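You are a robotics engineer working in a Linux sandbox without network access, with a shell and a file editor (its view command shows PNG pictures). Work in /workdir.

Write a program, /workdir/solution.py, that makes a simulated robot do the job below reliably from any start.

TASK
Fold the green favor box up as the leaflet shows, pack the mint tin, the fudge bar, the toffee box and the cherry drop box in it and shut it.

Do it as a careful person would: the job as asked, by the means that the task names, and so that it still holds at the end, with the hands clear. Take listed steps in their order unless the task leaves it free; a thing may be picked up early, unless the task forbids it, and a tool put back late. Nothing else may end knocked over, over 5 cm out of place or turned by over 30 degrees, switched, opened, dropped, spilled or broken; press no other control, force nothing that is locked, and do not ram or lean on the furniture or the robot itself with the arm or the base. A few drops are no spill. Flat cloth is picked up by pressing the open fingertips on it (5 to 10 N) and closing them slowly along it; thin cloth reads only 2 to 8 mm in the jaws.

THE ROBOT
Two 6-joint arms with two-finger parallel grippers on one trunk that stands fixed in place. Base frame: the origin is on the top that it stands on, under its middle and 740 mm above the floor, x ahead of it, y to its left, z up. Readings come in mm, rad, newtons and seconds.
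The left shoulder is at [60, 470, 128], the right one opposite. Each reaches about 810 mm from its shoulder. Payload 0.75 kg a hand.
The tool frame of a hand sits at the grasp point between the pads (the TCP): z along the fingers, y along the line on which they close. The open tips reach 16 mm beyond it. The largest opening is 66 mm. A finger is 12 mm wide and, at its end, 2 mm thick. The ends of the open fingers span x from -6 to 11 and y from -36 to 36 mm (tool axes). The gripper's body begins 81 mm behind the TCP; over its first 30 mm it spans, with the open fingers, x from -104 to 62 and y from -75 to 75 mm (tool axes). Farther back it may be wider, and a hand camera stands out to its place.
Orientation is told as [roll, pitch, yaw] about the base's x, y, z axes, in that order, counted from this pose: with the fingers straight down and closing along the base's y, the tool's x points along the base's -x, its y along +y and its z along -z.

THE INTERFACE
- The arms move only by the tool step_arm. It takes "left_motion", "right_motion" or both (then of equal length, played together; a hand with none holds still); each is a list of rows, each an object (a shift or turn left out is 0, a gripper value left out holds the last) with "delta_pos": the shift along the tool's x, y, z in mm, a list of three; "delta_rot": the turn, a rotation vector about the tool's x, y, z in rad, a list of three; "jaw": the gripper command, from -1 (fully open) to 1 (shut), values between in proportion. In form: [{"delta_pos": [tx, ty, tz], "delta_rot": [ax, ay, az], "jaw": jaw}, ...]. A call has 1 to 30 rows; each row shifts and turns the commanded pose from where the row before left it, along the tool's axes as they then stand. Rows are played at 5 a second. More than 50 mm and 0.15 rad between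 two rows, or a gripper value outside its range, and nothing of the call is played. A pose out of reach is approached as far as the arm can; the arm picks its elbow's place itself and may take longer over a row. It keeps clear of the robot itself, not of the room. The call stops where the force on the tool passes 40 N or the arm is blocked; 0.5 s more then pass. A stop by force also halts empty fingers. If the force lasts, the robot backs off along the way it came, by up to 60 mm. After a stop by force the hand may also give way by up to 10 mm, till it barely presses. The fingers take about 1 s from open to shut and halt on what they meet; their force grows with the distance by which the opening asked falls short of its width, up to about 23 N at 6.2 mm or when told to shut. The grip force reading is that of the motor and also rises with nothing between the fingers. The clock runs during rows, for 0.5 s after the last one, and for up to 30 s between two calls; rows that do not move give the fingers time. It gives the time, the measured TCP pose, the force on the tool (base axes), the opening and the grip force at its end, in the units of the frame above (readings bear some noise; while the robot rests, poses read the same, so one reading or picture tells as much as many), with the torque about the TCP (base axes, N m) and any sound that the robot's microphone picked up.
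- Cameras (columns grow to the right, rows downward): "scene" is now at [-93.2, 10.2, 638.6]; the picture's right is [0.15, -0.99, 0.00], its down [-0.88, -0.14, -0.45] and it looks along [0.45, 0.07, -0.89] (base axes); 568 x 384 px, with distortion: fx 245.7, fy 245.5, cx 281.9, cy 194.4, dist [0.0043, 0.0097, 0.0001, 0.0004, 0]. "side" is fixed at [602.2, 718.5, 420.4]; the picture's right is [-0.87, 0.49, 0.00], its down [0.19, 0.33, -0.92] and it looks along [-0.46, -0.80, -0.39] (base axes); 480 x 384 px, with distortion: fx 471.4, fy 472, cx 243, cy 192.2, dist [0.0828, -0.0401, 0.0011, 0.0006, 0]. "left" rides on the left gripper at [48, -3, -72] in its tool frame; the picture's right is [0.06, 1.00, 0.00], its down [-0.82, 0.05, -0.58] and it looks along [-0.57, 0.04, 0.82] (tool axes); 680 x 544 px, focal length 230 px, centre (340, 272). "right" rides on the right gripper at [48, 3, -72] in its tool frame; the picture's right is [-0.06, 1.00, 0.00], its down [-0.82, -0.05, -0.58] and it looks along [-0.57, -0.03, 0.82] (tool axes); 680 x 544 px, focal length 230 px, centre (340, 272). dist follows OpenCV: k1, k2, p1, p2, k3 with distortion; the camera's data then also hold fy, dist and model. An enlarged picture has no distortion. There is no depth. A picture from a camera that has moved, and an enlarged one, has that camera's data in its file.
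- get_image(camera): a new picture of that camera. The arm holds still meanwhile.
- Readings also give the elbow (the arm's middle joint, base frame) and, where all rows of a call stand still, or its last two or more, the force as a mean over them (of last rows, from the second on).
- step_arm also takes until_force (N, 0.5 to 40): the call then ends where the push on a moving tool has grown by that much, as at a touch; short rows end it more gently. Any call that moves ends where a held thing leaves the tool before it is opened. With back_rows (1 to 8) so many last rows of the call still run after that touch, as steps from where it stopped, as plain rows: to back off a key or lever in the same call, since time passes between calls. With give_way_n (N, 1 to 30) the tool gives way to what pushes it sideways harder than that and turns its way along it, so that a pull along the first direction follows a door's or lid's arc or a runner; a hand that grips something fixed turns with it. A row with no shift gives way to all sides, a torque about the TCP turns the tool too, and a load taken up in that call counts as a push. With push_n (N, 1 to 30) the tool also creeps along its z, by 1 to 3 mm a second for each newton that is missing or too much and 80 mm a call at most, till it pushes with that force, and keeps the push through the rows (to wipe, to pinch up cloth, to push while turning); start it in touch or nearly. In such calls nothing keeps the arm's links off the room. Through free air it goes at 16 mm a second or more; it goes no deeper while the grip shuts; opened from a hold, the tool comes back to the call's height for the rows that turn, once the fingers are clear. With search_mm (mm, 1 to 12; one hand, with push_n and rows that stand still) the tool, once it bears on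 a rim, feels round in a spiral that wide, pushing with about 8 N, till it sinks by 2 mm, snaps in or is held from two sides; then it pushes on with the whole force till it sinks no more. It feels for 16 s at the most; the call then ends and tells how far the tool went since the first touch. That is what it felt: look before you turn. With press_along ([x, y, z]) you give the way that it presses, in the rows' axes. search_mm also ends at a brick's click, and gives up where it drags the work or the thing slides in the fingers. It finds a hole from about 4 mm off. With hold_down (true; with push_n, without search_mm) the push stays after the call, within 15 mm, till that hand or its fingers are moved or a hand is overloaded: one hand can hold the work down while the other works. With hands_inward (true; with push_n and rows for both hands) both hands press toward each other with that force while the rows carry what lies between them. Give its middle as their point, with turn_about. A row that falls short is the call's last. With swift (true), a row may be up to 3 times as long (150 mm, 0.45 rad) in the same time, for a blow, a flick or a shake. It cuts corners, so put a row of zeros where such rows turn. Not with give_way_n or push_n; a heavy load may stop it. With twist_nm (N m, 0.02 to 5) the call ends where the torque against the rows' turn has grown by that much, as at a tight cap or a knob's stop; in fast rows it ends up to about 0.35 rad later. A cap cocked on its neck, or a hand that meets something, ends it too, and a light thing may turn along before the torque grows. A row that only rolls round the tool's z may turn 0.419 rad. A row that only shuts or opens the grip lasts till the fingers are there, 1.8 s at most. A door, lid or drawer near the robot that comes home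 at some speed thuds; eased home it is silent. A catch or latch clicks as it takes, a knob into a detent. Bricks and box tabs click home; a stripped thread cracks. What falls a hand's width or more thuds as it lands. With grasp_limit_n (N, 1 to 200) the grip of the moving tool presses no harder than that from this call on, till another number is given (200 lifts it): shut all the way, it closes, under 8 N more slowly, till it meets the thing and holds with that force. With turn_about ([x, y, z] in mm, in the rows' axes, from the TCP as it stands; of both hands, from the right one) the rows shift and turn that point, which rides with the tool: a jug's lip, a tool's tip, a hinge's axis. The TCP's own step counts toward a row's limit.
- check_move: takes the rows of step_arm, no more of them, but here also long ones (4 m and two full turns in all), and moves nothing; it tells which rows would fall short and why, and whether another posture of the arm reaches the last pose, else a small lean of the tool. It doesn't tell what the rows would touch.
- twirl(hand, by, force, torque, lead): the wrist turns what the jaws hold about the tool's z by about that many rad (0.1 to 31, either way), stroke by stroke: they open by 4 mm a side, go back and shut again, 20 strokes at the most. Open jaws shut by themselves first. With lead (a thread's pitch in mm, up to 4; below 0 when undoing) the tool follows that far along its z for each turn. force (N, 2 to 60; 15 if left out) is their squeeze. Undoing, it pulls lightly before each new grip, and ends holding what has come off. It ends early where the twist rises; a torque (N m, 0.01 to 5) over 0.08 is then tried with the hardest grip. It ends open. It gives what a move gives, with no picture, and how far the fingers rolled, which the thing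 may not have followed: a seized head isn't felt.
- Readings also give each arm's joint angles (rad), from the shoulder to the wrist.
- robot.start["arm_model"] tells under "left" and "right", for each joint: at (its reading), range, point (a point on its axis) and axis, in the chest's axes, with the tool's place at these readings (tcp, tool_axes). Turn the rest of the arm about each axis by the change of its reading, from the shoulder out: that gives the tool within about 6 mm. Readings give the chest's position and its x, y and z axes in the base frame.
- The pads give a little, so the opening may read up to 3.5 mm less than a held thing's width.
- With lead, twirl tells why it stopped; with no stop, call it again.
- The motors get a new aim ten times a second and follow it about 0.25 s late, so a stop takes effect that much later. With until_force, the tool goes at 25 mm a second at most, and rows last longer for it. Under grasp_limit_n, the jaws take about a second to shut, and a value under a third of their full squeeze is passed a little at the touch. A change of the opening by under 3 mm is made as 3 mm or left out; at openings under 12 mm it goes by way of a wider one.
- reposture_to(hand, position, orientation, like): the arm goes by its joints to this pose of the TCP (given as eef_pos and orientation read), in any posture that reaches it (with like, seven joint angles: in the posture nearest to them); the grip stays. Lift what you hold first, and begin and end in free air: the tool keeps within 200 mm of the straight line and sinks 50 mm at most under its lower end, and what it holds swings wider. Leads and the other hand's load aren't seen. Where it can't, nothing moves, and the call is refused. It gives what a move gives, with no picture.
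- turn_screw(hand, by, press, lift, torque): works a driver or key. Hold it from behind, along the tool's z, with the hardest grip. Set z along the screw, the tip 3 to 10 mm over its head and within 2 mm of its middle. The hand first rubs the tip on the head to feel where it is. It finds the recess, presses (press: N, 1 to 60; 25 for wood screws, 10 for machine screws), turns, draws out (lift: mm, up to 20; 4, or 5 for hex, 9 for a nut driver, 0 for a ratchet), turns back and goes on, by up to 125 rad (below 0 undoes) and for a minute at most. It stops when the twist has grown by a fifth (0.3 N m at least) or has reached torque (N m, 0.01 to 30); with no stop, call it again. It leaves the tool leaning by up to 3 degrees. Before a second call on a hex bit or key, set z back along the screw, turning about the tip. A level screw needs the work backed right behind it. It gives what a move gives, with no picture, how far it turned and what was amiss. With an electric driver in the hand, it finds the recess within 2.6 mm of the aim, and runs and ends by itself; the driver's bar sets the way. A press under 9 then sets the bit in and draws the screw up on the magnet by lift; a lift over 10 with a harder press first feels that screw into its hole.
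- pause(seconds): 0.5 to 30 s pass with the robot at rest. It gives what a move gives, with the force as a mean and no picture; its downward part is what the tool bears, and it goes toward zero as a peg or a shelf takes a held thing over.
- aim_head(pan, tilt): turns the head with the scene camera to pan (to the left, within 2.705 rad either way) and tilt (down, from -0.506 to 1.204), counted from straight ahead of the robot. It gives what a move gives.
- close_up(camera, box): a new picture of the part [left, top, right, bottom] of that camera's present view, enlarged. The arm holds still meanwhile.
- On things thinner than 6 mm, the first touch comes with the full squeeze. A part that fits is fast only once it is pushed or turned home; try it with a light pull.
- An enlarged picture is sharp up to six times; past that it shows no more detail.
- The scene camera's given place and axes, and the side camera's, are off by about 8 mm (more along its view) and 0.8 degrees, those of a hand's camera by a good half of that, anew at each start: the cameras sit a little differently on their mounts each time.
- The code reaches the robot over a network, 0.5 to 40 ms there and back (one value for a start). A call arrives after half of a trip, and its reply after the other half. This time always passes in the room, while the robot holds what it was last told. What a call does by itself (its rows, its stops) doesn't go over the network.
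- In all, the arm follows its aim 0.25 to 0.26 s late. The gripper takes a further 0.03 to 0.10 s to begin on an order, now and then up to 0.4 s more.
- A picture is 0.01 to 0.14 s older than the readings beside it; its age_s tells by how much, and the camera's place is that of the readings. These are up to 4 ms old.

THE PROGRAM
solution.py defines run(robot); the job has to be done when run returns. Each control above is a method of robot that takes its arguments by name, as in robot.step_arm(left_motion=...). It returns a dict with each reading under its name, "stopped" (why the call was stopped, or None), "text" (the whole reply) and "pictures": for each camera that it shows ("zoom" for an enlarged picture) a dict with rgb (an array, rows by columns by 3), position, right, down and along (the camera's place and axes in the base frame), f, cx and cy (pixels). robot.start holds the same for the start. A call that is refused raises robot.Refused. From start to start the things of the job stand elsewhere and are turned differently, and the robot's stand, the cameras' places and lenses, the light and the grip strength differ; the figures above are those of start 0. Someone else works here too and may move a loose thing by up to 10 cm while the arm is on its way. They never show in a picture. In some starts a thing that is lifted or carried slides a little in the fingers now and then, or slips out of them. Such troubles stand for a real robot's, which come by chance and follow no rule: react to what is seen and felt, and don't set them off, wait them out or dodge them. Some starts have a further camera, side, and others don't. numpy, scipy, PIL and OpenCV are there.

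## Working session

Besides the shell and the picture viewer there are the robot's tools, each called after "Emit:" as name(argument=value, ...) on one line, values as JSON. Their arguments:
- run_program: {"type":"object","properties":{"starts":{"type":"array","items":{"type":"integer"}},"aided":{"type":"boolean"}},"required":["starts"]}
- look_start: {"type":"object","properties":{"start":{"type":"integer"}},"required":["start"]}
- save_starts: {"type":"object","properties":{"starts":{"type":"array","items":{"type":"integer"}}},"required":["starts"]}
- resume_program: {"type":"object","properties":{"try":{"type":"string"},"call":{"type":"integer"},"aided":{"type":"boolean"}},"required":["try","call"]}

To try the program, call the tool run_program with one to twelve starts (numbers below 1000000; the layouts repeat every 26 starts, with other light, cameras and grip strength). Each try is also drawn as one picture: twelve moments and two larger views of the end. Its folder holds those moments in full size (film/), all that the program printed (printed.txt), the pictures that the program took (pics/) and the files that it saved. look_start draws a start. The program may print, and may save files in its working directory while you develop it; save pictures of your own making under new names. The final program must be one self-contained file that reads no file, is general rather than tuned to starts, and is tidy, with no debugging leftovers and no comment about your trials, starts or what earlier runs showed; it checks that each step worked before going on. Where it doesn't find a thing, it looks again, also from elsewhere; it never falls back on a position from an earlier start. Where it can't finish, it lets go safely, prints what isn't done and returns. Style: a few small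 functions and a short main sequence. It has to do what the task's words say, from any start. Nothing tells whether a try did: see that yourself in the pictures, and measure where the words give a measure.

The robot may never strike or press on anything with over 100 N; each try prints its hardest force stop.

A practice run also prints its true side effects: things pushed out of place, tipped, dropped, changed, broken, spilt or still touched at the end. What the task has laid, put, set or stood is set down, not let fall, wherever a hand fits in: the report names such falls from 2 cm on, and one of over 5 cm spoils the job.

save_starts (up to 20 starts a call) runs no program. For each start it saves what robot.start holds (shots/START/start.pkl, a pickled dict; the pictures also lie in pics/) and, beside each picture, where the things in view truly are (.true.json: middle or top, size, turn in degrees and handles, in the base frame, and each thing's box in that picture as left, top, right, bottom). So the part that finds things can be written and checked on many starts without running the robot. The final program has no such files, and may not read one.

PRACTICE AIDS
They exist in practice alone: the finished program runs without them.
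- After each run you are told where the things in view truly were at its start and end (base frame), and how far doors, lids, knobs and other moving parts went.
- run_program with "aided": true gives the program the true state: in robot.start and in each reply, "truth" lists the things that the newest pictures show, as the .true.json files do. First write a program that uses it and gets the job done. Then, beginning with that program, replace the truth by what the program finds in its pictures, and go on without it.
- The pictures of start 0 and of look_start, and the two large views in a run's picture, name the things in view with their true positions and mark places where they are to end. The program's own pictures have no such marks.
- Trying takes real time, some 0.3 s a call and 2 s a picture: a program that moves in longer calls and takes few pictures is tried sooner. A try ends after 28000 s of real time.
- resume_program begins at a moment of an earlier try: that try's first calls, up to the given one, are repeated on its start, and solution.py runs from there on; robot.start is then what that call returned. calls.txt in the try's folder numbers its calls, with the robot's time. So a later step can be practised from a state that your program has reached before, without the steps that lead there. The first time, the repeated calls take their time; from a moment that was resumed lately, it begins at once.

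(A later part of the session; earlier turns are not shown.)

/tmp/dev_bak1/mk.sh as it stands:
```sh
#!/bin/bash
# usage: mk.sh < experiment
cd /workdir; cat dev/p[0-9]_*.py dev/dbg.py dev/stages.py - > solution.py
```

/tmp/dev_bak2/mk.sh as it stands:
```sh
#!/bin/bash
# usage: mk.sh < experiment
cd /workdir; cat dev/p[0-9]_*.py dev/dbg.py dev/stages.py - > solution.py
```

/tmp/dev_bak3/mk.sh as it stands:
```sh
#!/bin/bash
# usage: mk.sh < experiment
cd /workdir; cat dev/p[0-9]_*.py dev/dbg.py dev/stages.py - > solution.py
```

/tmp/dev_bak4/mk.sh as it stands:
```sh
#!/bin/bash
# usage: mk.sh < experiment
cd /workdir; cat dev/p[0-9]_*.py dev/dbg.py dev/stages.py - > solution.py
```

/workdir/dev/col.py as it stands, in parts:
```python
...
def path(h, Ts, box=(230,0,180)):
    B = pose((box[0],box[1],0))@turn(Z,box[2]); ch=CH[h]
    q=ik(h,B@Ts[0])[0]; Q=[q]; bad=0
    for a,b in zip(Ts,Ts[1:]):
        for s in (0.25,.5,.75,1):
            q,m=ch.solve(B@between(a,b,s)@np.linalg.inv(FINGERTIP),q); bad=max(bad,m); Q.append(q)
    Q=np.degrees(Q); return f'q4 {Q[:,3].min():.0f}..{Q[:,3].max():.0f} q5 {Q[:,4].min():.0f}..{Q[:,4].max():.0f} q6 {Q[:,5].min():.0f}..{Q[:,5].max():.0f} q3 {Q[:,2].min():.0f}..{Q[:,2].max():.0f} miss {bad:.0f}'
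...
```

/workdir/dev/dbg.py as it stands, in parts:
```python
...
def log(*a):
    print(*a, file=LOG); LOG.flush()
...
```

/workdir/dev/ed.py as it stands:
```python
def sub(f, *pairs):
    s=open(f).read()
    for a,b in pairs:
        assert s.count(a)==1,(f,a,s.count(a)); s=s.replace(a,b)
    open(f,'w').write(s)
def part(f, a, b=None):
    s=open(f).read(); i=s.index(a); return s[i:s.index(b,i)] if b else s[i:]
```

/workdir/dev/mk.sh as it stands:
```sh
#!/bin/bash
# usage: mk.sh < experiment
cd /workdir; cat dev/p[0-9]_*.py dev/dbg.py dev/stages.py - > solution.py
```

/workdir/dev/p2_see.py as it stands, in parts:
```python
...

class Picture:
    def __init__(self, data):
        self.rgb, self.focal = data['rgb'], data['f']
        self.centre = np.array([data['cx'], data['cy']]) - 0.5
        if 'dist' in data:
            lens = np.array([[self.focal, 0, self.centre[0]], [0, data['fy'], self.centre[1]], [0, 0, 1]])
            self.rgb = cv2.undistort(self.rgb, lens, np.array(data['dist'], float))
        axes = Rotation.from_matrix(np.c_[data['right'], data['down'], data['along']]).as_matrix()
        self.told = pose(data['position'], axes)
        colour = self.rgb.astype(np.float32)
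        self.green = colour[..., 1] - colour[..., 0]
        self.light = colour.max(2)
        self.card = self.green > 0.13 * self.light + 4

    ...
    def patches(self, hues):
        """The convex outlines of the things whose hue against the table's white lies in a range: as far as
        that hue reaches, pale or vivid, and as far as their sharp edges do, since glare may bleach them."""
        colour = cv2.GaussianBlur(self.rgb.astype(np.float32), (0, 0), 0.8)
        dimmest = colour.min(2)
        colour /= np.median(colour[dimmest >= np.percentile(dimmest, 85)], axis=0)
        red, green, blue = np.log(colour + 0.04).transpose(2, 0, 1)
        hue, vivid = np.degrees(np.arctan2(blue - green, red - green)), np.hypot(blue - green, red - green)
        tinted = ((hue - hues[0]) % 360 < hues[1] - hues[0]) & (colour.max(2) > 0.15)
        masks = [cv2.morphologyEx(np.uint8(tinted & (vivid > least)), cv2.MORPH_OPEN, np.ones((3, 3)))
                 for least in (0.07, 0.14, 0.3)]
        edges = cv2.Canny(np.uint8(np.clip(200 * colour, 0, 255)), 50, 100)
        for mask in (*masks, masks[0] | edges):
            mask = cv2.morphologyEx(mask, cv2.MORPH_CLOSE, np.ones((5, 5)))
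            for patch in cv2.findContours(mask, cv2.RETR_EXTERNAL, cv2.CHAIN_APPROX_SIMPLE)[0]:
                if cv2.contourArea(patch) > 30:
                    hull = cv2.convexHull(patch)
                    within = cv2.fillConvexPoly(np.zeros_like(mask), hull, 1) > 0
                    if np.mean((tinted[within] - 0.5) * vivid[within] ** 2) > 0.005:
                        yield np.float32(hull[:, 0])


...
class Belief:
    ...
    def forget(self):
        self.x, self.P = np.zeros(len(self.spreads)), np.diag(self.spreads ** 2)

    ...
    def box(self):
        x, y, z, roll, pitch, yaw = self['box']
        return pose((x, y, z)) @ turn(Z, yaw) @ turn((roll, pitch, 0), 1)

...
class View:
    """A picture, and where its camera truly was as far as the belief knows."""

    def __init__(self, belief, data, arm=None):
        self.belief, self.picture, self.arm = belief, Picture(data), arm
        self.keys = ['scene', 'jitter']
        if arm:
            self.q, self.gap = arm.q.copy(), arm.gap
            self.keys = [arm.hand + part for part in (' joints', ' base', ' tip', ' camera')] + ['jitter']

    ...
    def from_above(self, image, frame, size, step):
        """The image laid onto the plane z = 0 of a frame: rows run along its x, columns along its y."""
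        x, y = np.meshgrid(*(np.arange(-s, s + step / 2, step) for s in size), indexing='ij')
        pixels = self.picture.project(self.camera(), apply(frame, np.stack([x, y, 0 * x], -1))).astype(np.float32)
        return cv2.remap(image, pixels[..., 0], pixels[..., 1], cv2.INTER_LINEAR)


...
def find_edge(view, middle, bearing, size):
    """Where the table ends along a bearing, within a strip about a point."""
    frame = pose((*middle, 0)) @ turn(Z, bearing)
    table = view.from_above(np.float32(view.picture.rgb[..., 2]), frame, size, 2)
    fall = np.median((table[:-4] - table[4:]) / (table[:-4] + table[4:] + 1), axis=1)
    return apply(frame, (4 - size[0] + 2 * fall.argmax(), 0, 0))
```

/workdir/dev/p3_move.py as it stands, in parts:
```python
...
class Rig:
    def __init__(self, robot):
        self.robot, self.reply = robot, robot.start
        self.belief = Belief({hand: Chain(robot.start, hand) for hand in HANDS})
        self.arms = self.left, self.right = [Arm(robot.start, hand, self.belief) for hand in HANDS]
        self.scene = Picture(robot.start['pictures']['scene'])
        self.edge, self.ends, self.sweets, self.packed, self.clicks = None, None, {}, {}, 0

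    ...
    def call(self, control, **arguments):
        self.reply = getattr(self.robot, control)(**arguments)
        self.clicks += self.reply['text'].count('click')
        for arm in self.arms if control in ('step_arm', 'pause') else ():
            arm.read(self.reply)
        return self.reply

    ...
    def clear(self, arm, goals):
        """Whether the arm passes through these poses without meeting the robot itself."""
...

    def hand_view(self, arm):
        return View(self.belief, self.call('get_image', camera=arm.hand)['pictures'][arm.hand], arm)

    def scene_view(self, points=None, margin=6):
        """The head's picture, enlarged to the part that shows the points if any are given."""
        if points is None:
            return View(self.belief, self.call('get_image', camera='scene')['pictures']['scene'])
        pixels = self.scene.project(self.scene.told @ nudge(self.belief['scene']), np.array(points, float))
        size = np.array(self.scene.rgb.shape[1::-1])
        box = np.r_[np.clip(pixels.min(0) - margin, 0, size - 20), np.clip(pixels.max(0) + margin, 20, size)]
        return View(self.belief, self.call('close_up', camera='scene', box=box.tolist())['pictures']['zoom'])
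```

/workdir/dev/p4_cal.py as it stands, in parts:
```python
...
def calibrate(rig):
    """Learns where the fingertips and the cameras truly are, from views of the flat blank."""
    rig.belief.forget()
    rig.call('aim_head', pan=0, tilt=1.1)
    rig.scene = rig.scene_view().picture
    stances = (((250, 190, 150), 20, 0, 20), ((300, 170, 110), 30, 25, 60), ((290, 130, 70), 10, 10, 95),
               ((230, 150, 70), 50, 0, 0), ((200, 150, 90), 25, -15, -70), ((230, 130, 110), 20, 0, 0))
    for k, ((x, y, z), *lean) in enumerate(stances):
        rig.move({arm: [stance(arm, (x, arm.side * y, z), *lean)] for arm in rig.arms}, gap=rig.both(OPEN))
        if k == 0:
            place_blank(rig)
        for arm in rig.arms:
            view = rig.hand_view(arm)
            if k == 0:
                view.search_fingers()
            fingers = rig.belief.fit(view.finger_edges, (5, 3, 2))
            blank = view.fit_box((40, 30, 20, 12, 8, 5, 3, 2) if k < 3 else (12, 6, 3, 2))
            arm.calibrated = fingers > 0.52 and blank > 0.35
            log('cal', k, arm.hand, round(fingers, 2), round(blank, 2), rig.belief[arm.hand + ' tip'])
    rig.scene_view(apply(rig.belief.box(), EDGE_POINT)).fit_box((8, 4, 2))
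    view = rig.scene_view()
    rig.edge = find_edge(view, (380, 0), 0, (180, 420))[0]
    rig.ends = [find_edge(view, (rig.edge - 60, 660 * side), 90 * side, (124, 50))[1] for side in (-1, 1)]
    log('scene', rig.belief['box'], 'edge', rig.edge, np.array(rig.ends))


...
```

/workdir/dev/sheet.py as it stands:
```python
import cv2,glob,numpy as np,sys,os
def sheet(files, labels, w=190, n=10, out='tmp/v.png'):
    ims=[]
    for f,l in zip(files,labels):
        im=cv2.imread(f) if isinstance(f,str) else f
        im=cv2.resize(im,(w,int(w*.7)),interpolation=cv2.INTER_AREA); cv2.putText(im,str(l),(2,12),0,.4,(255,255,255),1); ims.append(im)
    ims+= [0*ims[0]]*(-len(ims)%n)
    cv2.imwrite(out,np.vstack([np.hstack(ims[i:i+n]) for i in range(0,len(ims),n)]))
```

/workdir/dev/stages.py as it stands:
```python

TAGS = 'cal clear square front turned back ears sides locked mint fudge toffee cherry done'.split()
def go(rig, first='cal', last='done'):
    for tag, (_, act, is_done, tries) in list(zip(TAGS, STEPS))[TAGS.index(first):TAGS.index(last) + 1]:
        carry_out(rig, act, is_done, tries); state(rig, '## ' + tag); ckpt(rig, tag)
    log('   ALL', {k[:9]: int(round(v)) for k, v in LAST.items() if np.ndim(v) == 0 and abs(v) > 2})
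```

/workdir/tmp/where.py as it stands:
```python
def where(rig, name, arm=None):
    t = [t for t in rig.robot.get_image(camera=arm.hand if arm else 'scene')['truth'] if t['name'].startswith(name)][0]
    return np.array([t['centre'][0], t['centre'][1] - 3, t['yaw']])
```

```bash
cd /workdir && cat > tmp/wb2.py <<'E'
import sys; sys.path.insert(0,'dev')
from sheet import *
np.set_printoptions(precision=3,suppress=True,linewidth=200)
CARD_COLOUR=np.array([82,120,85])
def balance(rgb):
    colour = cv2.GaussianBlur(rgb.astype(np.float32), (0, 0), 2)
    usable = (colour.min(2) > 20) & (colour.max(2) < 245)
    greenness = np.where(usable, np.log(colour + 1) @ (-1, 2, -1), -9)
    return CARD_COLOUR / np.median(colour[np.abs(greenness - np.percentile(greenness, 98)) < 0.2], axis=0)
R=[d for d in sorted(glob.glob('runs/0[5-8]*_start*')) if len(glob.glob(d+f'/pics/*_left.png'))>6 and os.path.exists(d+'/pics/002_scene.png')]
sets={'scene':[d+'/pics/002_scene.png' for d in R]}
for cam in ('left','right'): sets[cam]=[sorted(glob.glob(d+f'/pics/*_{cam}.png'))[1] for d in R]
rng=np.random.default_rng(0)
for cam,L in sets.items():
    sh=[];er=[]
    for f in L:
        rgb=cv2.imread(f)[...,::-1]; g=balance(rgb); c=rgb*g
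        card=(c[...,1]>1.2*c[...,0])&(c[...,1]>1.2*c[...,2])&(c[...,1]>40); tof=(c[...,1]>2*c[...,2])&(c[...,0]>c[...,1])&(c[...,1]>80)
        sh.append([card.mean(),tof.mean(),*(CARD_COLOUR/g)])
        for k in range(3):
            cast=np.exp(rng.uniform(-.4,.4,3)); g2=balance(np.uint8(np.clip(rgb*cast,0,255)))
            e=np.log(g2*cast/g); er.append(np.abs(e).max())
            if er[-1]>.08: print('  ',f,cast,e)
    print(cam,len(L)); print(np.percentile(sh,[0,5,50,95,100],axis=0)); print('  err',np.percentile(er,[50,95,100]))
d='runs/080_start80'
for f in sorted(glob.glob(d+'/pics/*_zoom.png'))[:12:2]:
    rgb=cv2.imread(f)[...,::-1]; print(f[-12:],(CARD_COLOUR/balance(rgb)).round(), np.percentile(rgb[...,1],90))
E
python3 tmp/wb2.py
```

```text
scene 105
[[  0.043   0.     62.687  94.31   63.575]
 [  0.049   0.     64.737  98.652  69.259]
 [  0.061   0.001  82.743 119.532  82.175]
 [  0.083   0.002 102.65  146.567 103.269]
 [  0.084   0.002 114.292 163.768 113.264]]
  err [0.007 0.011 0.013]
left 105
[[  0.044   0.     59.334  89.109  60.32 ]
 [  0.052   0.     67.365  99.752  67.503]
 [  0.12    0.     82.558 120.208  83.953]
 [  0.2     0.01  100.871 143.92  101.763]
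 [  0.206   0.014 108.525 156.553 111.055]]
  err [0.008 0.011 0.05 ]
right 105
[[  0.057   0.     49.57   76.161  50.697]
 [  0.075   0.     67.652  96.282  66.656]
 [  0.133   0.001  86.193 124.532  84.883]
 [  0.253   0.001 102.267 149.199 104.95 ]
 [  0.263   0.001 109.621 154.585 110.398]]
  err [0.007 0.012 0.018]
025_zoom.png [ 73. 102.  70.] 199.0
029_zoom.png [ 79. 109.  74.] 203.0
100_zoom.png [ 79. 109.  75.] 202.0
109_zoom.png [ 78. 108.  74.] 190.0
118_zoom.png [ 80. 111.  76.] 198.0
136_zoom.png [ 78. 109.  74.] 198.0
```

```bash
cd /workdir && grep -n "Picture(\|View(" dev/p[0-9]_*.py dev/dbg.py | cut -c1-170; python3 - <<'E'
import sys; sys.path.insert(0,'dev')
from ed import sub
sub('dev/p2_see.py',
('''class Picture:
    def __init__(self, data):
        self.rgb, self.focal = data['rgb'], data['f']
''','''CARD_COLOUR = np.array([82, 120, 85])


def balance(rgb):
    """The gains that take out a camera's cast: they give the greenest large part of its picture the card's colour."""
    colour = cv2.GaussianBlur(rgb.astype(np.float32), (0, 0), 2)
    usable = (colour.min(2) > 20) & (colour.max(2) < 245)
    greenness = np.where(usable, np.log(colour + 1) @ (-1, 2, -1), -9)
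    card = np.abs(greenness - np.percentile(greenness, 97.5, method='nearest')) < 0.2
    return CARD_COLOUR / (np.median(colour[card], axis=0) + 1e-3)


class Picture:
    def __init__(self, data, gains=1):
        self.rgb, self.focal = np.float32(data['rgb'] * gains), data['f']
        # A channel that overflowed was at least as bright as the others.
        self.rgb = np.where(data['rgb'] > 250, self.rgb.max(2, keepdims=True), self.rgb)
'''),
('''        colour = self.rgb.astype(np.float32)
        self.green = colour[..., 1] - colour[..., 0]
        self.light = colour.max(2)
''','''        self.green = self.rgb[..., 1] - self.rgb[..., 0]
        self.light = self.rgb.max(2)
'''),
("colour = cv2.GaussianBlur(self.rgb.astype(np.float32), (0, 0), 0.8)","colour = cv2.GaussianBlur(self.rgb, (0, 0), 0.8)"),
('''    def __init__(self, belief, data, arm=None):
        self.belief, self.picture, self.arm = belief, Picture(data), arm
''','''    def __init__(self, belief, picture, arm=None):
        self.belief, self.picture, self.arm = belief, picture, arm
'''),
("view.from_above(np.float32(view.picture.rgb[..., 2]), frame, size, 2)","view.from_above(view.picture.rgb[..., 2], frame, size, 2)"))
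sub('dev/p3_move.py',
("self.edge, self.ends, self.sweets, self.packed, self.clicks = None, None, {}, {}, 0",
 "self.edge, self.ends, self.gains, self.sweets, self.packed, self.clicks = None, None, {}, {}, {}, 0"),
('''    def hand_view(self, arm):
        return View(self.belief, self.call('get_image', camera=arm.hand)['pictures'][arm.hand], arm)
''','''    def picture(self, camera, box=None):
        """A new picture, enlarged to a box if one is given. A camera's first one sets its colour balance."""
        if box is None:
            data = self.call('get_image', camera=camera)['pictures'][camera]
        else:
            data = self.call('close_up', camera=camera, box=box.tolist())['pictures']['zoom']
        if camera not in self.gains:
            self.gains[camera] = balance(data['rgb'])
        return Picture(data, self.gains[camera])

    def hand_view(self, arm):
        return View(self.belief, self.picture(arm.hand), arm)
'''),
("return View(self.belief, self.call('get_image', camera='scene')['pictures']['scene'])","return View(self.belief, self.picture('scene'))"),
("return View(self.belief, self.call('close_up', camera='scene', box=box.tolist())['pictures']['zoom'])","return View(self.belief, self.picture('scene', box))"))
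sub('dev/p4_cal.py',("    rig.belief.forget()\n","    rig.belief.forget()\n    rig.gains.clear()\n"))
E
python3 -c "import numpy; print(numpy.__version__)"; cat dev/p7_lid.py | grep -n "picture\|view" | head -20
```

```text
dev/p2_see.py:153:        self.belief, self.picture, self.arm = belief, Picture(data), arm
dev/p3_move.py:20:        self.mount = np.linalg.inv(read_tool(start, hand) @ FINGERTIP) @ Picture(start['pictures'][hand]).told
dev/p3_move.py:97:        self.scene = Picture(robot.start['pictures']['scene'])
dev/p3_move.py:197:        return View(self.belief, self.call('get_image', camera=arm.hand)['pictures'][arm.hand], arm)
dev/p3_move.py:202:            return View(self.belief, self.call('get_image', camera='scene')['pictures']['scene'])
dev/p3_move.py:206:        return View(self.belief, self.call('close_up', camera='scene', box=box.tolist())['pictures']['zoom'])
2.3.5
```

```bash
cd /workdir && cat > dev/degrade.py <<'E'
class Degraded:
    def __init__(self, robot, blur=1.2, grain=6):
        self.r, self.start, self.Refused = robot, robot.start, robot.Refused
        self.rng = rng = np.random.default_rng(int(abs(robot.start['left_eef_pos'][0] * 100 + robot.start['right_eef_pos'][1] * 1000)))
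        self.faults = {c: (np.exp(rng.uniform(-.3, .3, 3) + rng.uniform(-.5, .2)), rng.uniform(0.1, blur), rng.uniform(0, grain)) for c in ('scene', 'left', 'right')}
        for c, f in self.faults.items(): log('FAULT', c, [round(v, 2) for v in (*f[0], f[1], f[2])])
    def __getattr__(self, k):
        def f(**a):
            reply = getattr(self.r, k)(**a)
            if a.get('camera') in self.faults:
                cast, blur, grain = self.faults[a['camera']]
                for p in reply['pictures'].values():
                    im = cv2.GaussianBlur(np.float32(p['rgb']), (0, 0), blur) * cast
                    p['rgb'] = np.uint8(np.clip(im + self.rng.normal(0, grain, im.shape), 0, 255))
            return reply
        return f
E
(cat dev/degrade.py; echo 'def experiment(robot): go(fresh(Degraded(robot)))') | dev/mk.sh
```

```text
(no output)
```

Emit:
run_program(starts=[1001,1003,1005,1014,1021,1033], aided=true)

```text
start 1001: the program ran to its end; ended at 649 s after 461 calls; force stops 0; side effects: none; picture: runs/084_start1001/film.png
truly, at the start (base frame, mm): green favor box middle [226.0, -41.0, 2.0], turned 56.0 degrees; mint tin middle [203.0, -439.0, 9.0], turned -61.0 degrees; green favor box inside top [223.0, -39.0, 3.0], turned 56.0 degrees; fudge bar middle [126.0, -285.0, 9.0], turned 114.0 degrees; toffee box middle [197.0, 299.0, 9.0], turned -112.0 degrees; cherry drop box middle [301.0, 239.0, 9.0], turned -131.0 degrees; green favor box right inner wall middle [327.0, 107.0, 2.0], turned to 0.0 degrees (shut 90.0, open 0.0); green favor box right wall top middle [311.0, 83.0, 2.0], turned to 0.0 degrees (shut 90.0, open 0.0); green favor box right outer wall middle [294.0, 58.0, 2.0], turned to -0.0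 degrees (shut 90.0, open 0.0); green favor box right front ear middle [356.0, 8.0, 2.0], turned to -0.0 degrees (shut 90.0, open 0.0); green favor box right back ear middle [225.0, 98.0, 2.0], turned to 0.0 degrees (shut 90.0, open 0.0); green favor box left front ear middle [228.0, -179.0, 2.0], turned to -0.0 degrees (shut 90.0, open 0.0); green favor box front wall middle [293.0, -86.0, 2.0], turned to 0.0 degrees (shut 90.0, open 0.0); green favor box left outer wall middle [159.0, -140.0, 2.0], turned to -0.0 degrees (shut 90.0, open 0.0); green favor box left wall top middle [142.0, -165.0, 2.0], turned to 0.0 degrees (shut 90.0, open 0.0); green favor box right lid wing middle [151.0, 133.0, 2.0], turned to 0.0 degrees (shut 90.0, open 0.0)
truly, at the end (base frame, mm): green favor box middle [233.0, -4.0, 2.0], turned -88.0 degrees; mint tin middle [267.0, -47.0, 12.0], turned -88.0 degrees; green favor box inside top [237.0, -4.0, 3.0], turned -88.0 degrees; fudge bar middle [126.0, -285.0, 9.0], turned 114.0 degrees; toffee box middle [261.0, 437.0, 9.0], turned -91.0 degrees; cherry drop box middle [302.0, 339.0, 9.0], turned -90.0 degrees; green favor box right lid wing middle [328.0, -102.0, 92.0], turned to -0.5 degrees (shut 90.0, open 0.0); green favor box left lid wing middle [322.0, 100.0, 93.0], turned to 0.3 degrees (shut 90.0, open 0.0); green favor box right wall top middle [235.0, -94.0, 55.0], turned to 89.7 degrees (shut 90.0, open 0.0); green favor box left wall top middle [230.0, 86.0, 55.0], turned to 88.3 degrees (shut 90.0, open 0.0); green favor box right back ear middle [266.0, -93.0, 27.0], turned to 89.5 degrees (shut 90.0, open 0.0); green favor box right outer wall middle [236.0, -97.0, 28.0], turned to 89.5 degrees (shut 90.0,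 open 0.0); green favor box left back ear middle [261.0, 87.0, 27.0], turned to 89.5 degrees (shut 90.0, open 0.0); green favor box right inner wall middle [235.0, -90.0, 29.0], turned to 89.5 degrees (shut 90.0, open 0.0); green favor box left outer wall middle [230.0, 90.0, 28.0], turned to 89.5 degrees (shut 90.0, open 0.0); green favor box right front ear middle [205.0, -95.0, 27.0], turned to 89.5 degrees (shut 90.0, open 0.0)
truly, parts that move: green favor box right inner wall turns from 90 (shut) to 0 (open) degrees: 0 at the start, 0 to 109.9 on the way, 89.5 at the end; green favor box right wall top turns from 90 (shut) to 0 (open) degrees: 0 at the start, 0 to 99 on the way, 89.7 at the end; green favor box right outer wall turns from 90 (shut) to 0 (open) degrees: -0 at the start, -0 to 90.5 on the way, 89.5 at the end; green favor box right front ear turns from 90 (shut) to 0 (open) degrees: -0 at the start, -24.8 to 152.8 on the way, 89.5 at the end; green favor box right back ear turns from 90 (shut) to 0 (open) degrees: 0 at the start, -74.4 to 152.5 on the way, 89.5 at the end; green favor box left front ear turns from 90 (shut) to 0 (open) degrees: -0 at the start, -24.8 to 151.6 on the way, 89.5 at the end; green favor box front wall turns from 90 (shut) to 0 (open) degrees: 0 at the start, 0 to 145.2 on the way, 89.4 at the end; green favor box left outer wall turns from 90 (shut) to 0 (open) degrees: -0 at the start, -0 to 90.5 on the way, 89.5 at the end
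Trouble: the mint tin had to be drawn clear first
Trouble: the fudge bar is not where it was
Trouble: the fudge bar is not where it was
Trouble: the fudge bar is not where it was
Trouble: the fudge bar is not where it was
Trouble: the fudge bar is not where it was
Trouble: the fudge bar is not where it was
Trouble: the fudge bar is not where it was

start 1003: the program ran to its end; ended at 834 s after 563 calls; force stops 0; side effects: none; picture: runs/084_start1003/film.png
truly, at the start (base frame, mm): green favor box middle [195.0, -5.0, 2.0], turned 81.0 degrees; mint tin middle [272.0, -214.0, 9.0], turned 153.0 degrees; green favor box inside top [192.0, -4.0, 3.0], turned 81.0 degrees; fudge bar middle [155.0, -314.0, 9.0], turned 8.0 degrees; toffee box middle [312.0, 154.0, 9.0], turned 130.0 degrees; cherry drop box middle [274.0, 250.0, 9.0], turned 166.0 degrees; green favor box right front ear middle [292.0, 94.0, 2.0], turned to -0.0 degrees (shut 90.0, open 0.0); green favor box right outer wall middle [215.0, 114.0, 2.0], turned to -0.0 degrees (shut 90.0, open 0.0); green favor box right wall top middle [220.0, 143.0, 2.0], turned to 0.0 degrees (shut 90.0, open 0.0); green favor box front wall middle [275.0, -18.0, 2.0], turned to 0.0 degrees (shut 90.0, open 0.0); green favor box left front ear middle [255.0, -130.0, 2.0], turned to -0.0 degrees (shut 90.0, open 0.0); green favor box right inner wall middle [225.0, 172.0, 2.0], turned to 0.0 degrees (shut 90.0, open 0.0); green favor box left outer wall middle [176.0, -123.0, 2.0], turned to -0.0 degrees (shut 90.0, open 0.0); green favor box left wall top middle [171.0, -152.0, 2.0], turned to -0.0 degrees (shut 90.0, open 0.0); green favor box left inner wall middle [166.0, -181.0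, 2.0], turned to -0.0 degrees (shut 90.0, open 0.0); green favor box right back ear middle [136.0, 120.0, 2.0], turned to 0.0 degrees (shut 90.0, open 0.0)
truly, at the end (base frame, mm): green favor box middle [242.0, 2.0, 2.0], turned -93.0 degrees; mint tin middle [271.0, -44.0, 12.0], turned 87.0 degrees; green favor box inside top [246.0, 2.0, 3.0], turned -93.0 degrees; fudge bar middle [279.0, 36.0, 12.0], turned 87.0 degrees; toffee box middle [236.0, 45.0, 12.0], turned 87.0 degrees; cherry drop box middle [228.0, -35.0, 12.0], turned -93.0 degrees; green favor box left wall top middle [247.0, 92.0, 55.0], turned to 89.2 degrees (shut 90.0, open 0.0); green favor box right wall top middle [236.0, -88.0, 55.0], turned to 89.4 degrees (shut 90.0, open 0.0); green favor box left outer wall middle [247.0, 96.0, 28.0], turned to 89.5 degrees (shut 90.0, open 0.0); green favor box left back ear middle [277.0, 90.0, 26.0], turned to 89.5 degrees (shut 90.0, open 0.0); green favor box right back ear middle [266.0, -89.0, 26.0], turned to 89.5 degrees (shut 90.0, open 0.0); green favor box left inner wall middle [247.0, 89.0, 29.0], turned to 90.1 degrees (shut 90.0, open 0.0); green favor box left lid wing middle [246.0, 85.0, 34.0], turned to 88.8 degrees (shut 90.0, open 0.0); green favor box right outer wall middle [236.0, -91.0, 28.0], turned to 89.5 degrees (shut 90.0, open 0.0); green favor box left front ear middle [216.0, 94.0, 27.0], turned to 89.5 degrees (shut 90.0, open 0.0); green favor box right inner wall middle [237.0, -84.0, 29.0], turned to 89.9 degrees (shut 90.0, open 0.0)
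truly, parts that move: green favor box right front ear turns from 90 (shut) to 0 (open) degrees: -0 at the start, -37.1 to 155.4 on the way, 89.5 at the end; green favor box right outer wall turns from 90 (shut) to 0 (open) degrees: -0 at the start, -0 to 90.5 on the way, 89.5 at the end; green favor box right wall top turns from 90 (shut) to 0 (open) degrees: 0 at the start, 0 to 98.1 on the way, 89.4 at the end; green favor box front wall turns from 90 (shut) to 0 (open) degrees: 0 at the start, 0 to 149 on the way, 89 at the end; green favor box left front ear turns from 90 (shut) to 0 (open) degrees: -0 at the start, -37.1 to 152.4 on the way, 89.5 at the end; green favor box right inner wall turns from 90 (shut) to 0 (open) degrees: 0 at the start, 0 to 109.3 on the way, 89.9 at the end; green favor box left outer wall turns from 90 (shut) to 0 (open) degrees: -0 at the start, -0 to 90.5 on the way, 89.5 at the end; green favor box left wall top turns from 90 (shut) to 0 (open) degrees: -0 at the start, -0 to 98.4 on the way, 89.2 at the end
Trouble: the fudge bar had to be drawn clear first

start 1005: the program ran to its end; ended at 827 s after 543 calls; force stops 0; side effects: none; picture: runs/084_start1005/film.png
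truly, at the start (base frame, mm): green favor box middle [273.0, -3.0, 2.0], turned 61.0 degrees; mint tin middle [213.0, -304.0, 9.0], turned -89.0 degrees; green favor box inside top [270.0, -1.0, 3.0], turned 61.0 degrees; fudge bar middle [79.0, -283.0, 9.0], turned -53.0 degrees; toffee box middle [243.0, 235.0, 9.0], turned -169.0 degrees; cherry drop box middle [35.0, 307.0, 9.0], turned -125.0 degrees; green favor box right inner wall middle [361.0, 153.0, 2.0], turned to 0.0 degrees (shut 90.0, open 0.0); green favor box right wall top middle [346.0, 127.0, 2.0], turned to 0.0 degrees (shut 90.0, open 0.0); green favor box right outer wall middle [332.0, 101.0, 2.0], turned to -0.0 degrees (shut 90.0, open 0.0); green favor box right front ear middle [398.0, 57.0, 2.0], turned to -0.0 degrees (shut 90.0, open 0.0); green favor box right back ear middle [260.0, 134.0, 2.0], turned to 0.0 degrees (shut 90.0, open 0.0); green favor box left front ear middle [286.0, -141.0, 2.0], turned to -0.0 degrees (shut 90.0, open 0.0); green favor box front wall middle [343.0, -42.0, 2.0], turned to 0.0 degrees (shut 90.0, open 0.0); green favor box left outer wall middle [214.0, -108.0, 2.0], turned to -0.0 degrees (shut 90.0, open 0.0); green favor box left wall top middle [200.0, -134.0, 2.0], turned to 0.0 degrees (shut 90.0, open 0.0); green favor box left inner wall middle [185.0, -159.0, 2.0], turned to 0.0 degrees (shut 90.0, open 0.0)
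truly, at the end (base frame, mm): green favor box middle [235.0, 2.0, 2.0], turned -94.0 degrees; mint tin middle [264.0, -42.0, 12.0], turned -94.0 degrees; green favor box inside top [239.0, 2.0, 3.0], turned -94.0 degrees; fudge bar middle [273.0, 39.0, 12.0], turned -94.0 degrees; toffee box middle [230.0, 45.0, 12.0], turned -93.0 degrees; cherry drop box middle [222.0, -33.0, 12.0], turned -94.0 degrees; green favor box left wall top middle [241.0, 92.0, 55.0], turned to 88.2 degrees (shut 90.0, open 0.0); green favor box right wall top middle [229.0, -88.0, 55.0], turned to 88.5 degrees (shut 90.0, open 0.0); green favor box left outer wall middle [242.0, 95.0, 28.0], turned to 89.5 degrees (shut 90.0, open 0.0); green favor box right back ear middle [259.0, -90.0, 26.0], turned to 89.5 degrees (shut 90.0, open 0.0); green favor box left back ear middle [271.0, 90.0, 26.0], turned to 89.5 degrees (shut 90.0, open 0.0); green favor box right outer wall middle [229.0, -92.0, 28.0], turned to 89.5 degrees (shut 90.0, open 0.0); green favor box left inner wall middle [241.0, 88.0, 29.0], turned to 91.0 degrees (shut 90.0, open 0.0); green favor box left lid wing middle [241.0, 84.0, 33.0], turned to 88.8 degrees (shut 90.0, open 0.0); green favor box left front ear middle [211.0, 94.0, 27.0], turned to 89.5 degrees (shut 90.0, open 0.0); green favor box right inner wall middle [229.0, -84.0, 29.0], turned to 90.7 degrees (shut 90.0, open 0.0)
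truly, parts that move: green favor box right inner wall turns from 90 (shut) to 0 (open) degrees: 0 at the start, 0 to 110 on the way, 90.7 at the end; green favor box right wall top turns from 90 (shut) to 0 (open) degrees: 0 at the start, 0 to 99.1 on the way, 88.5 at the end; green favor box right outer wall turns from 90 (shut) to 0 (open) degrees: -0 at the start, -0 to 90.5 on the way, 89.5 at the end; green favor box right front ear turns from 90 (shut) to 0 (open) degrees: -0 at the start, -34.6 to 158.3 on the way, 89.5 at the end; green favor box right back ear turns from 90 (shut) to 0 (open) degrees: 0 at the start, -74.5 to 152.5 on the way, 89.5 at the end; green favor box left front ear turns from 90 (shut) to 0 (open) degrees: -0 at the start, -34.6 to 151.2 on the way, 89.5 at the end; green favor box front wall turns from 90 (shut) to 0 (open) degrees: 0 at the start, 0 to 148.4 on the way, 89.1 at the end; green favor box left outer wall turns from 90 (shut) to 0 (open) degrees: -0 at the start, -0 to 90.5 on the way, 89.5 at the end
Trouble: the cherry drop box had to be drawn clear first

start 1014: the program ran to its end; ended at 806 s after 524 calls; force stops 0; side effects: none; picture: runs/084_start1014/film.png
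truly, at the start (base frame, mm): green favor box middle [226.0, 27.0, 2.0], turned 99.0 degrees; mint tin middle [181.0, -317.0, 9.0], turned -153.0 degrees; green favor box inside top [222.0, 26.0, 3.0], turned 99.0 degrees; fudge bar middle [175.0, -209.0, 9.0], turned -44.0 degrees; toffee box middle [221.0, 351.0, 9.0], turned 131.0 degrees; cherry drop box middle [89.0, 242.0, 9.0], turned -93.0 degrees; green favor box right front ear middle [286.0, 151.0, 2.0], turned to -0.0 degrees (shut 90.0, open 0.0); green favor box left front ear middle [322.0, -73.0, 2.0], turned to -0.0 degrees (shut 90.0, open 0.0); green favor box left outer wall middle [245.0, -92.0, 2.0], turned to -0.0 degrees (shut 90.0, open 0.0); green favor box left wall top middle [250.0, -121.0, 2.0], turned to 0.0 degrees (shut 90.0, open 0.0); green favor box left inner wall middle [254.0, -150.0, 2.0], turned to 0.0 degrees (shut 90.0, open 0.0); green favor box front wall middle [305.0, 40.0, 2.0], turned to 0.0 degrees (shut 90.0, open 0.0); green favor box right outer wall middle [207.0, 145.0, 2.0], turned to -0.0 degrees (shut 90.0, open 0.0); green favor box right wall top middle [202.0, 175.0, 2.0], turned to 0.0 degrees (shut 90.0, open 0.0); green favor box left back ear middle [166.0, -98.0, 2.0], turned to 0.0 degrees (shut 90.0, open 0.0); green favor box right inner wall middle [197.0, 204.0, 2.0], turned to 0.0 degrees (shut 90.0, open 0.0)
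truly, at the end (base frame, mm): green favor box middle [241.0, 1.0, 2.0], turned -94.0 degrees; mint tin middle [270.0, -44.0, 12.0], turned -94.0 degrees; green favor box inside top [245.0, 0.0, 3.0], turned -94.0 degrees; fudge bar middle [279.0, 35.0, 12.0], turned -94.0 degrees; toffee box middle [235.0, 44.0, 12.0], turned 86.0 degrees; cherry drop box middle [226.0, -37.0, 12.0], turned -93.0 degrees; green favor box left wall top middle [248.0, 91.0, 55.0], turned to 90.7 degrees (shut 90.0, open 0.0); green favor box right wall top middle [234.0, -89.0, 55.0], turned to 87.8 degrees (shut 90.0, open 0.0); green favor box left outer wall middle [248.0, 94.0, 28.0], turned to 89.5 degrees (shut 90.0, open 0.0); green favor box left back ear middle [278.0, 88.0, 26.0], turned to 89.5 degrees (shut 90.0, open 0.0); green favor box right back ear middle [264.0, -91.0, 26.0], turned to 89.5 degrees (shut 90.0, open 0.0); green favor box left lid wing middle [247.0, 83.0, 34.0], turned to 88.7 degrees (shut 90.0, open 0.0); green favor box left inner wall middle [248.0, 87.0, 28.0], turned to 88.6 degrees (shut 90.0, open 0.0); green favor box right outer wall middle [234.0, -93.0, 28.0], turned to 89.5 degrees (shut 90.0, open 0.0); green favor box left front ear middle [217.0, 93.0, 27.0], turned to 89.5 degrees (shut 90.0, open 0.0); green favor box right inner wall middle [234.0, -85.0, 29.0], turned to 91.4 degrees (shut 90.0, open 0.0)
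truly, parts that move: green favor box right front ear turns from 90 (shut) to 0 (open) degrees: -0 at the start, -13.1 to 152.2 on the way, 89.5 at the end; green favor box left front ear turns from 90 (shut) to 0 (open) degrees: -0 at the start, -13.1 to 155.5 on the way, 89.5 at the end; green favor box left outer wall turns from 90 (shut) to 0 (open) degrees: -0 at the start, -0 to 90.5 on the way, 89.5 at the end; green favor box left wall top turns from 90 (shut) to 0 (open) degrees: 0 at the start, 0 to 99.1 on the way, 90.7 at the end; green favor box left inner wall turns from 90 (shut) to 0 (open) degrees: 0 at the start, 0 to 110.1 on the way, 88.6 at the end; green favor box front wall turns from 90 (shut) to 0 (open) degrees: 0 at the start, 0 to 141 on the way, 89 at the end; green favor box right outer wall turns from 90 (shut) to 0 (open) degrees: -0 at the start, -0 to 90.5 on the way, 89.5 at the end; green favor box right wall top turns from 90 (shut) to 0 (open) degrees: 0 at the start, 0 to 99.1 on the way, 87.8 at the end

start 1021: the program ran to its end; ended at 840 s after 568 calls; force stops 0; side effects: none; picture: runs/084_start1021/film.png
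truly, at the start (base frame, mm): green favor box middle [220.0, -121.0, 2.0], turned 85.0 degrees; mint tin middle [80.0, -299.0, 9.0], turned 0.0 degrees; green favor box inside top [216.0, -121.0, 3.0], turned 85.0 degrees; fudge bar middle [235.0, -371.0, 9.0], turned -94.0 degrees; toffee box middle [225.0, 150.0, 9.0], turned 79.0 degrees; cherry drop box middle [113.0, 320.0, 9.0], turned 68.0 degrees; green favor box right front ear middle [308.0, -15.0, 2.0], turned to -0.0 degrees (shut 90.0, open 0.0); green favor box right outer wall middle [230.0, -2.0, 2.0], turned to -0.0 degrees (shut 90.0, open 0.0); green favor box right wall top middle [233.0, 28.0, 2.0], turned to 0.0 degrees (shut 90.0, open 0.0); green favor box right inner wall middle [235.0, 57.0, 2.0], turned to 0.0 degrees (shut 90.0, open 0.0); green favor box front wall middle [300.0, -128.0, 2.0], turned to 0.0 degrees (shut 90.0, open 0.0); green favor box right back ear middle [151.0, -2.0, 2.0], turned to 0.0 degrees (shut 90.0, open 0.0); green favor box back wall middle [139.0, -114.0, 2.0], turned to -0.0 degrees (shut 90.0, open 0.0); green favor box left front ear middle [289.0, -241.0, 2.0], turned to -0.0 degrees (shut 90.0, open 0.0); green favor box right lid wing middle [69.0, -7.0, 2.0], turned to 0.0 degrees (shut 90.0, open 0.0); green favor box left inner wall middle [205.0, -300.0, 2.0], turned to 0.0 degrees (shut 90.0, open 0.0)
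truly, at the end (base frame, mm): green favor box middle [243.0, 3.0, 2.0], turned -93.0 degrees; mint tin middle [272.0, -44.0, 12.0], turned -93.0 degrees; green favor box inside top [247.0, 3.0, 3.0], turned -93.0 degrees; fudge bar middle [280.0, 40.0, 12.0], turned -93.0 degrees; toffee box middle [235.0, 44.0, 12.0], turned 87.0 degrees; cherry drop box middle [229.0, -36.0, 12.0], turned 87.0 degrees; green favor box left wall top middle [248.0, 93.0, 55.0], turned to 87.8 degrees (shut 90.0, open 0.0); green favor box right wall top middle [237.0, -87.0, 55.0], turned to 89.7 degrees (shut 90.0, open 0.0); green favor box left outer wall middle [248.0, 96.0, 28.0], turned to 89.5 degrees (shut 90.0, open 0.0); green favor box left back ear middle [278.0, 91.0, 26.0], turned to 89.5 degrees (shut 90.0, open 0.0); green favor box right back ear middle [267.0, -89.0, 26.0], turned to 89.5 degrees (shut 90.0, open 0.0); green favor box right outer wall middle [237.0, -90.0, 28.0], turned to 89.5 degrees (shut 90.0, open 0.0); green favor box left inner wall middle [248.0, 89.0, 29.0], turned to 91.4 degrees (shut 90.0, open 0.0); green favor box left lid wing middle [247.0, 85.0, 34.0], turned to 88.7 degrees (shut 90.0, open 0.0); green favor box left front ear middle [217.0, 95.0, 27.0], turned to 89.5 degrees (shut 90.0, open 0.0); green favor box right inner wall middle [238.0, -83.0, 29.0], turned to 89.5 degrees (shut 90.0, open 0.0)
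truly, parts that move: green favor box right front ear turns from 90 (shut) to 0 (open) degrees: -0 at the start, -59.5 to 159.4 on the way, 89.5 at the end; green favor box right outer wall turns from 90 (shut) to 0 (open) degrees: -0 at the start, -0 to 90.5 on the way, 89.5 at the end; green favor box right wall top turns from 90 (shut) to 0 (open) degrees: 0 at the start, 0 to 98.4 on the way, 89.7 at the end; green favor box right inner wall turns from 90 (shut) to 0 (open) degrees: 0 at the start, 0 to 109.3 on the way, 89.5 at the end; green favor box front wall turns from 90 (shut) to 0 (open) degrees: 0 at the start, 0 to 155.2 on the way, 89.1 at the end; green favor box right back ear turns from 90 (shut) to 0 (open) degrees: 0 at the start, -70.3 to 151.3 on the way, 89.5 at the end; green favor box back wall turns from 90 (shut) to 0 (open) degrees: -0 at the start, -0.1 to 158.3 on the way, 91.4 at the end; green favor box left front ear turns from 90 (shut) to 0 (open) degrees: -0 at the start, -59.5 to 152.4 on the way, 89.5 at the end
Trouble: the mint tin had to be drawn clear first
Trouble: the fudge bar is not where it was
Trouble: the cherry drop box had to be drawn clear first

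start 1033: the program ran to its end; ended at 779 s after 490 calls; force stops 0; side effects: none; picture: runs/084_start1033/film.png
truly, at the start (base frame, mm): green favor box middle [246.0, 55.0, 2.0], turned 97.0 degrees; mint tin middle [312.0, -306.0, 9.0], turned 9.0 degrees; green favor box inside top [242.0, 54.0, 3.0], turned 97.0 degrees; fudge bar middle [221.0, -240.0, 9.0], turned -166.0 degrees; toffee box middle [316.0, 339.0, 9.0], turned 43.0 degrees; cherry drop box middle [86.0, 256.0, 9.0], turned -15.0 degrees; green favor box left front ear middle [339.0, -48.0, 2.0], turned to -0.0 degrees (shut 90.0, open 0.0); green favor box left inner wall middle [268.0, -123.0, 2.0], turned to 0.0 degrees (shut 90.0, open 0.0); green favor box left wall top middle [265.0, -94.0, 2.0], turned to 0.0 degrees (shut 90.0, open 0.0); green favor box left outer wall middle [261.0, -64.0, 2.0], turned to -0.0 degrees (shut 90.0, open 0.0); green favor box right front ear middle [311.0, 177.0, 2.0], turned to -0.0 degrees (shut 90.0, open 0.0); green favor box left back ear middle [182.0, -68.0, 2.0], turned to 0.0 degrees (shut 90.0, open 0.0); green favor box front wall middle [326.0, 65.0, 2.0], turned to 0.0 degrees (shut 90.0, open 0.0); green favor box right wall top middle [228.0, 203.0, 2.0], turned to 0.0 degrees (shut 90.0, open 0.0); green favor box right outer wall middle [231.0, 174.0, 2.0], turned to -0.0 degrees (shut 90.0, open 0.0); green favor box right inner wall middle [224.0, 232.0, 2.0], turned to 0.0 degrees (shut 90.0, open 0.0)
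truly, at the end (base frame, mm): green favor box middle [237.0, 2.0, 2.0], turned -92.0 degrees; mint tin middle [267.0, -44.0, 12.0], turned 88.0 degrees; green favor box inside top [241.0, 2.0, 3.0], turned -92.0 degrees; fudge bar middle [273.0, 39.0, 12.0], turned -92.0 degrees; toffee box middle [230.0, 46.0, 12.0], turned -92.0 degrees; cherry drop box middle [224.0, -36.0, 12.0], turned -92.0 degrees; green favor box left wall top middle [240.0, 92.0, 55.0], turned to 89.0 degrees (shut 90.0, open 0.0); green favor box right wall top middle [234.0, -88.0, 55.0], turned to 85.8 degrees (shut 90.0, open 0.0); green favor box left outer wall middle [240.0, 96.0, 28.0], turned to 89.5 degrees (shut 90.0, open 0.0); green favor box left back ear middle [270.0, 91.0, 26.0], turned to 89.5 degrees (shut 90.0, open 0.0); green favor box left lid wing middle [240.0, 85.0, 34.0], turned to 88.7 degrees (shut 90.0, open 0.0); green favor box left inner wall middle [240.0, 89.0, 29.0], turned to 90.2 degrees (shut 90.0, open 0.0); green favor box right back ear middle [263.0, -89.0, 26.0], turned to 89.5 degrees (shut 90.0, open 0.0); green favor box right outer wall middle [233.0, -91.0, 28.0], turned to 89.5 degrees (shut 90.0, open 0.0); green favor box left front ear middle [209.0, 93.0, 27.0], turned to 89.5 degrees (shut 90.0, open 0.0); green favor box right inner wall middle [234.0, -84.0, 29.0], turned to 93.4 degrees (shut 90.0, open 0.0)
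truly, parts that move: green favor box left front ear turns from 90 (shut) to 0 (open) degrees: -0 at the start, -13.7 to 155 on the way, 89.5 at the end; green favor box left inner wall turns from 90 (shut) to 0 (open) degrees: 0 at the start, 0 to 110.1 on the way, 90.2 at the end; green favor box left wall top turns from 90 (shut) to 0 (open) degrees: 0 at the start, 0 to 99 on the way, 89 at the end; green favor box left outer wall turns from 90 (shut) to 0 (open) degrees: -0 at the start, -0 to 90.5 on the way, 89.5 at the end; green favor box right front ear turns from 90 (shut) to 0 (open) degrees: -0 at the start, -13.7 to 151.5 on the way, 89.5 at the end; green favor box left back ear turns from 90 (shut) to 0 (open) degrees: 0 at the start, -42.3 to 151 on the way, 89.5 at the end; green favor box front wall turns from 90 (shut) to 0 (open) degrees: 0 at the start, 0 to 141.3 on the way, 89.1 at the end; green favor box right wall top turns from 90 (shut) to 0 (open) degrees: 0 at the start, 0 to 99.2 on the way, 85.8 at the end
```

```bash
cd /workdir && for d in runs/084_*; do echo $d; grep FAULT $d/log.txt | sed 's/np.float64//g' | tr '\n' ' '; echo; grep "^cal" $d/log.txt | tail -2 | cut -c1-28 | tr '\n' ' '; echo; grep -E "hover|in hand" $d/log.txt | awk '{printf "%s:%s ", substr($(NF>0?2:1),1,4), $3}' | cut -c1-300; echo; done; grep -E "fudge" runs/084_start1001/log.txt | grep -E "hover|survey" | cut -c1-100 | tail -12; ls runs/084_start1001/pics/*_right.png | tail -12 | tr '\n' ' '
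```

```text
runs/084_start1001
FAULT scene [(0.69), (0.72), (0.79), 1.05, 5.08] FAULT left [(1.0), (1.24), (1.39), 0.82, 1.53] FAULT right [(0.76), (0.91), (0.77), 0.8, 3.46] 
cal 5 left 0.82 0.62 [0.3 0. cal 5 right 0.88 0.64 [ 0.3  
cher:0.99 cher:0.99 hand:cherr toff:0.98 toff:0.99 hand:toffe mint:0.98 mint:0.97 mint:0.96 hand:mint fudg:0.99 fudg:0.99 fudg:0.99 fudg:0.99 fudg:0.99 fudg:0.99 fudg:0.99 

runs/084_start1003
FAULT scene [(0.61), (0.62), (0.84), 0.21, 1.25] FAULT left [(0.83), (0.86), (0.8), 0.89, 0.41] FAULT right [(1.26), (0.98), (0.85), 0.79, 2.68] 
cal 5 left 0.82 0.6 [ 0.3 -0 cal 5 right 0.82 0.61 [ 0.3  
fudg:0.99 fudg:0.98 fudg:0.99 hand:fudge cher:0.98 cher:0.98 hand:cherr mint:0.97 mint:0.96 hand:mint toff:0.98 toff:0.99 hand:toffe mint:0.97 mint:0.96 hand:mint fudg:0.96 fudg:0.95 hand:fudge toff:0.95 toff:0.96 hand:toffe cher:0.95 cher:0.95 hand:cherr 

runs/084_start1005
FAULT scene [(1.0), (0.66), (0.75), 0.6, 1.65] FAULT left [(0.86), (1.15), (0.98), 1.07, 4.55] FAULT right [(1.33), (0.89), (1.09), 0.81, 4.77] 
cal 5 left 0.76 0.58 [ 0.2 - cal 5 right 0.68 0.6 [ 0.4   
mint:0.96 mint:0.97 hand:mint toff:0.98 toff:0.98 hand:toffe mint:0.97 mint:0.96 hand:mint fudg:0.97 fudg:0.97 hand:fudge toff:0.97 toff:0.96 hand:toffe cher:0.99 cher:0.97 cher:0.98 hand:cherr 

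runs/084_start1014
FAULT scene [(0.84), (0.93), (0.74), 1.16, 3.92] FAULT left [(0.86), (0.68), (0.65), 0.48, 0.4] FAULT right [(0.69), (0.6), (0.67), 0.81, 0.28] 
cal 5 left 0.86 0.67 [ 0.4 - cal 5 right 0.54 0.57 [ 0.1  
fudg:0.99 fudg:0.99 hand:fudge cher:0.98 cher:0.98 hand:cherr mint:0.97 mint:0.96 hand:mint toff:0.98 toff:0.98 hand:toffe mint:0.98 mint:0.97 hand:mint fudg:0.98 fudg:0.98 hand:fudge toff:0.98 toff:0.97 hand:toffe cher:0.98 cher:0.98 hand:cherr 

runs/084_start1021
FAULT scene [(0.76), (0.59), (0.56), 0.15, 4.44] FAULT left [(0.78), (1.25), (0.93), 0.29, 1.99] FAULT right [(0.9), (0.99), (0.6), 0.9, 4.93] 
cal 5 left 0.88 0.64 [ 0.8   cal 5 right 0.76 0.55 [-0.1  
fudg:0.91 fudg:0.84 hand:fudge toff:0.98 toff:0.99 hand:toffe mint:0.97 mint:0.96 mint:0.94 hand:mint fudg:0.96 fudg:0.82 fudg:0.81 hand:fudge toff:0.96 toff:0.97 hand:toffe cher:0.98 cher:0.98 cher:0.98 hand:cherr 

runs/084_start1033
FAULT scene [(0.78), (0.8), (0.65), 0.96, 0.24] FAULT left [(0.58), (0.51), (0.56), 0.67, 1.5] FAULT right [(0.82), (0.9), (0.79), 0.87, 3.0] 
cal 5 left 0.85 0.63 [ 0.  - cal 5 right 0.72 0.54 [ 0.6  
fudg:0.98 fudg:0.99 hand:fudge cher:0.98 cher:0.98 hand:cherr mint:0.97 mint:0.95 hand:mint fudg:0.96 fudg:0.97 hand:fudge toff:0.98 toff:0.98 hand:toffe cher:0.98 cher:0.98 hand:cherr 

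  survey fudge 0.82 [ 135.3 -279.7  131.1] err [ 9.3  5.3 17.1]
  hover fudge 0.99 [ 129.6 -284.   114.1] err [3.6 1.  0.1]
  survey fudge 0.83 [ 134.  -280.7  128.5] err [ 8.   4.3 14.5]
  hover fudge 0.99 [ 129.5 -283.8  114.2] err [3.5 1.2 0.2]
  survey fudge 0.84 [ 134.  -280.3  130.4] err [ 8.   4.7 16.4]
  hover fudge 0.99 [ 129.5 -283.8  114.1] err [3.5 1.2 0.1]
  survey fudge 0.82 [ 135.2 -280.   131.2] err [ 9.2  5.  17.2]
  hover fudge 0.99 [ 129.4 -283.8  114. ] err [3.4 1.2 0. ]
  survey fudge 0.83 [ 133.8 -280.4  128.6] err [ 7.8  4.6 14.6]
  hover fudge 0.99 [ 129.3 -283.7  114.2] err [3.3 1.3 0.2]
  survey fudge 0.83 [ 134.6 -279.6  131.3] err [ 8.6  5.4 17.3]
  hover fudge 0.99 [ 129.4 -284.2  114.2] err [3.4 0.8 0.2]
runs/084_start1001/pics/412_right.png runs/084_start1001/pics/416_right.png runs/084_start1001/pics/429_right.png runs/084_start1001/pics/433_right.png runs/084_start1001/pics/445_right.png runs/084_start1001/pics/449_right.png runs/084_start1001/pics/462_right.png runs/084_start1001/pics/466_right.png runs/084_start1001/pics/478_right.png runs/084_start1001/pics/482_right.png runs/084_start1001/pics/495_right.png runs/084_start1001/pics/499_right.png 
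```

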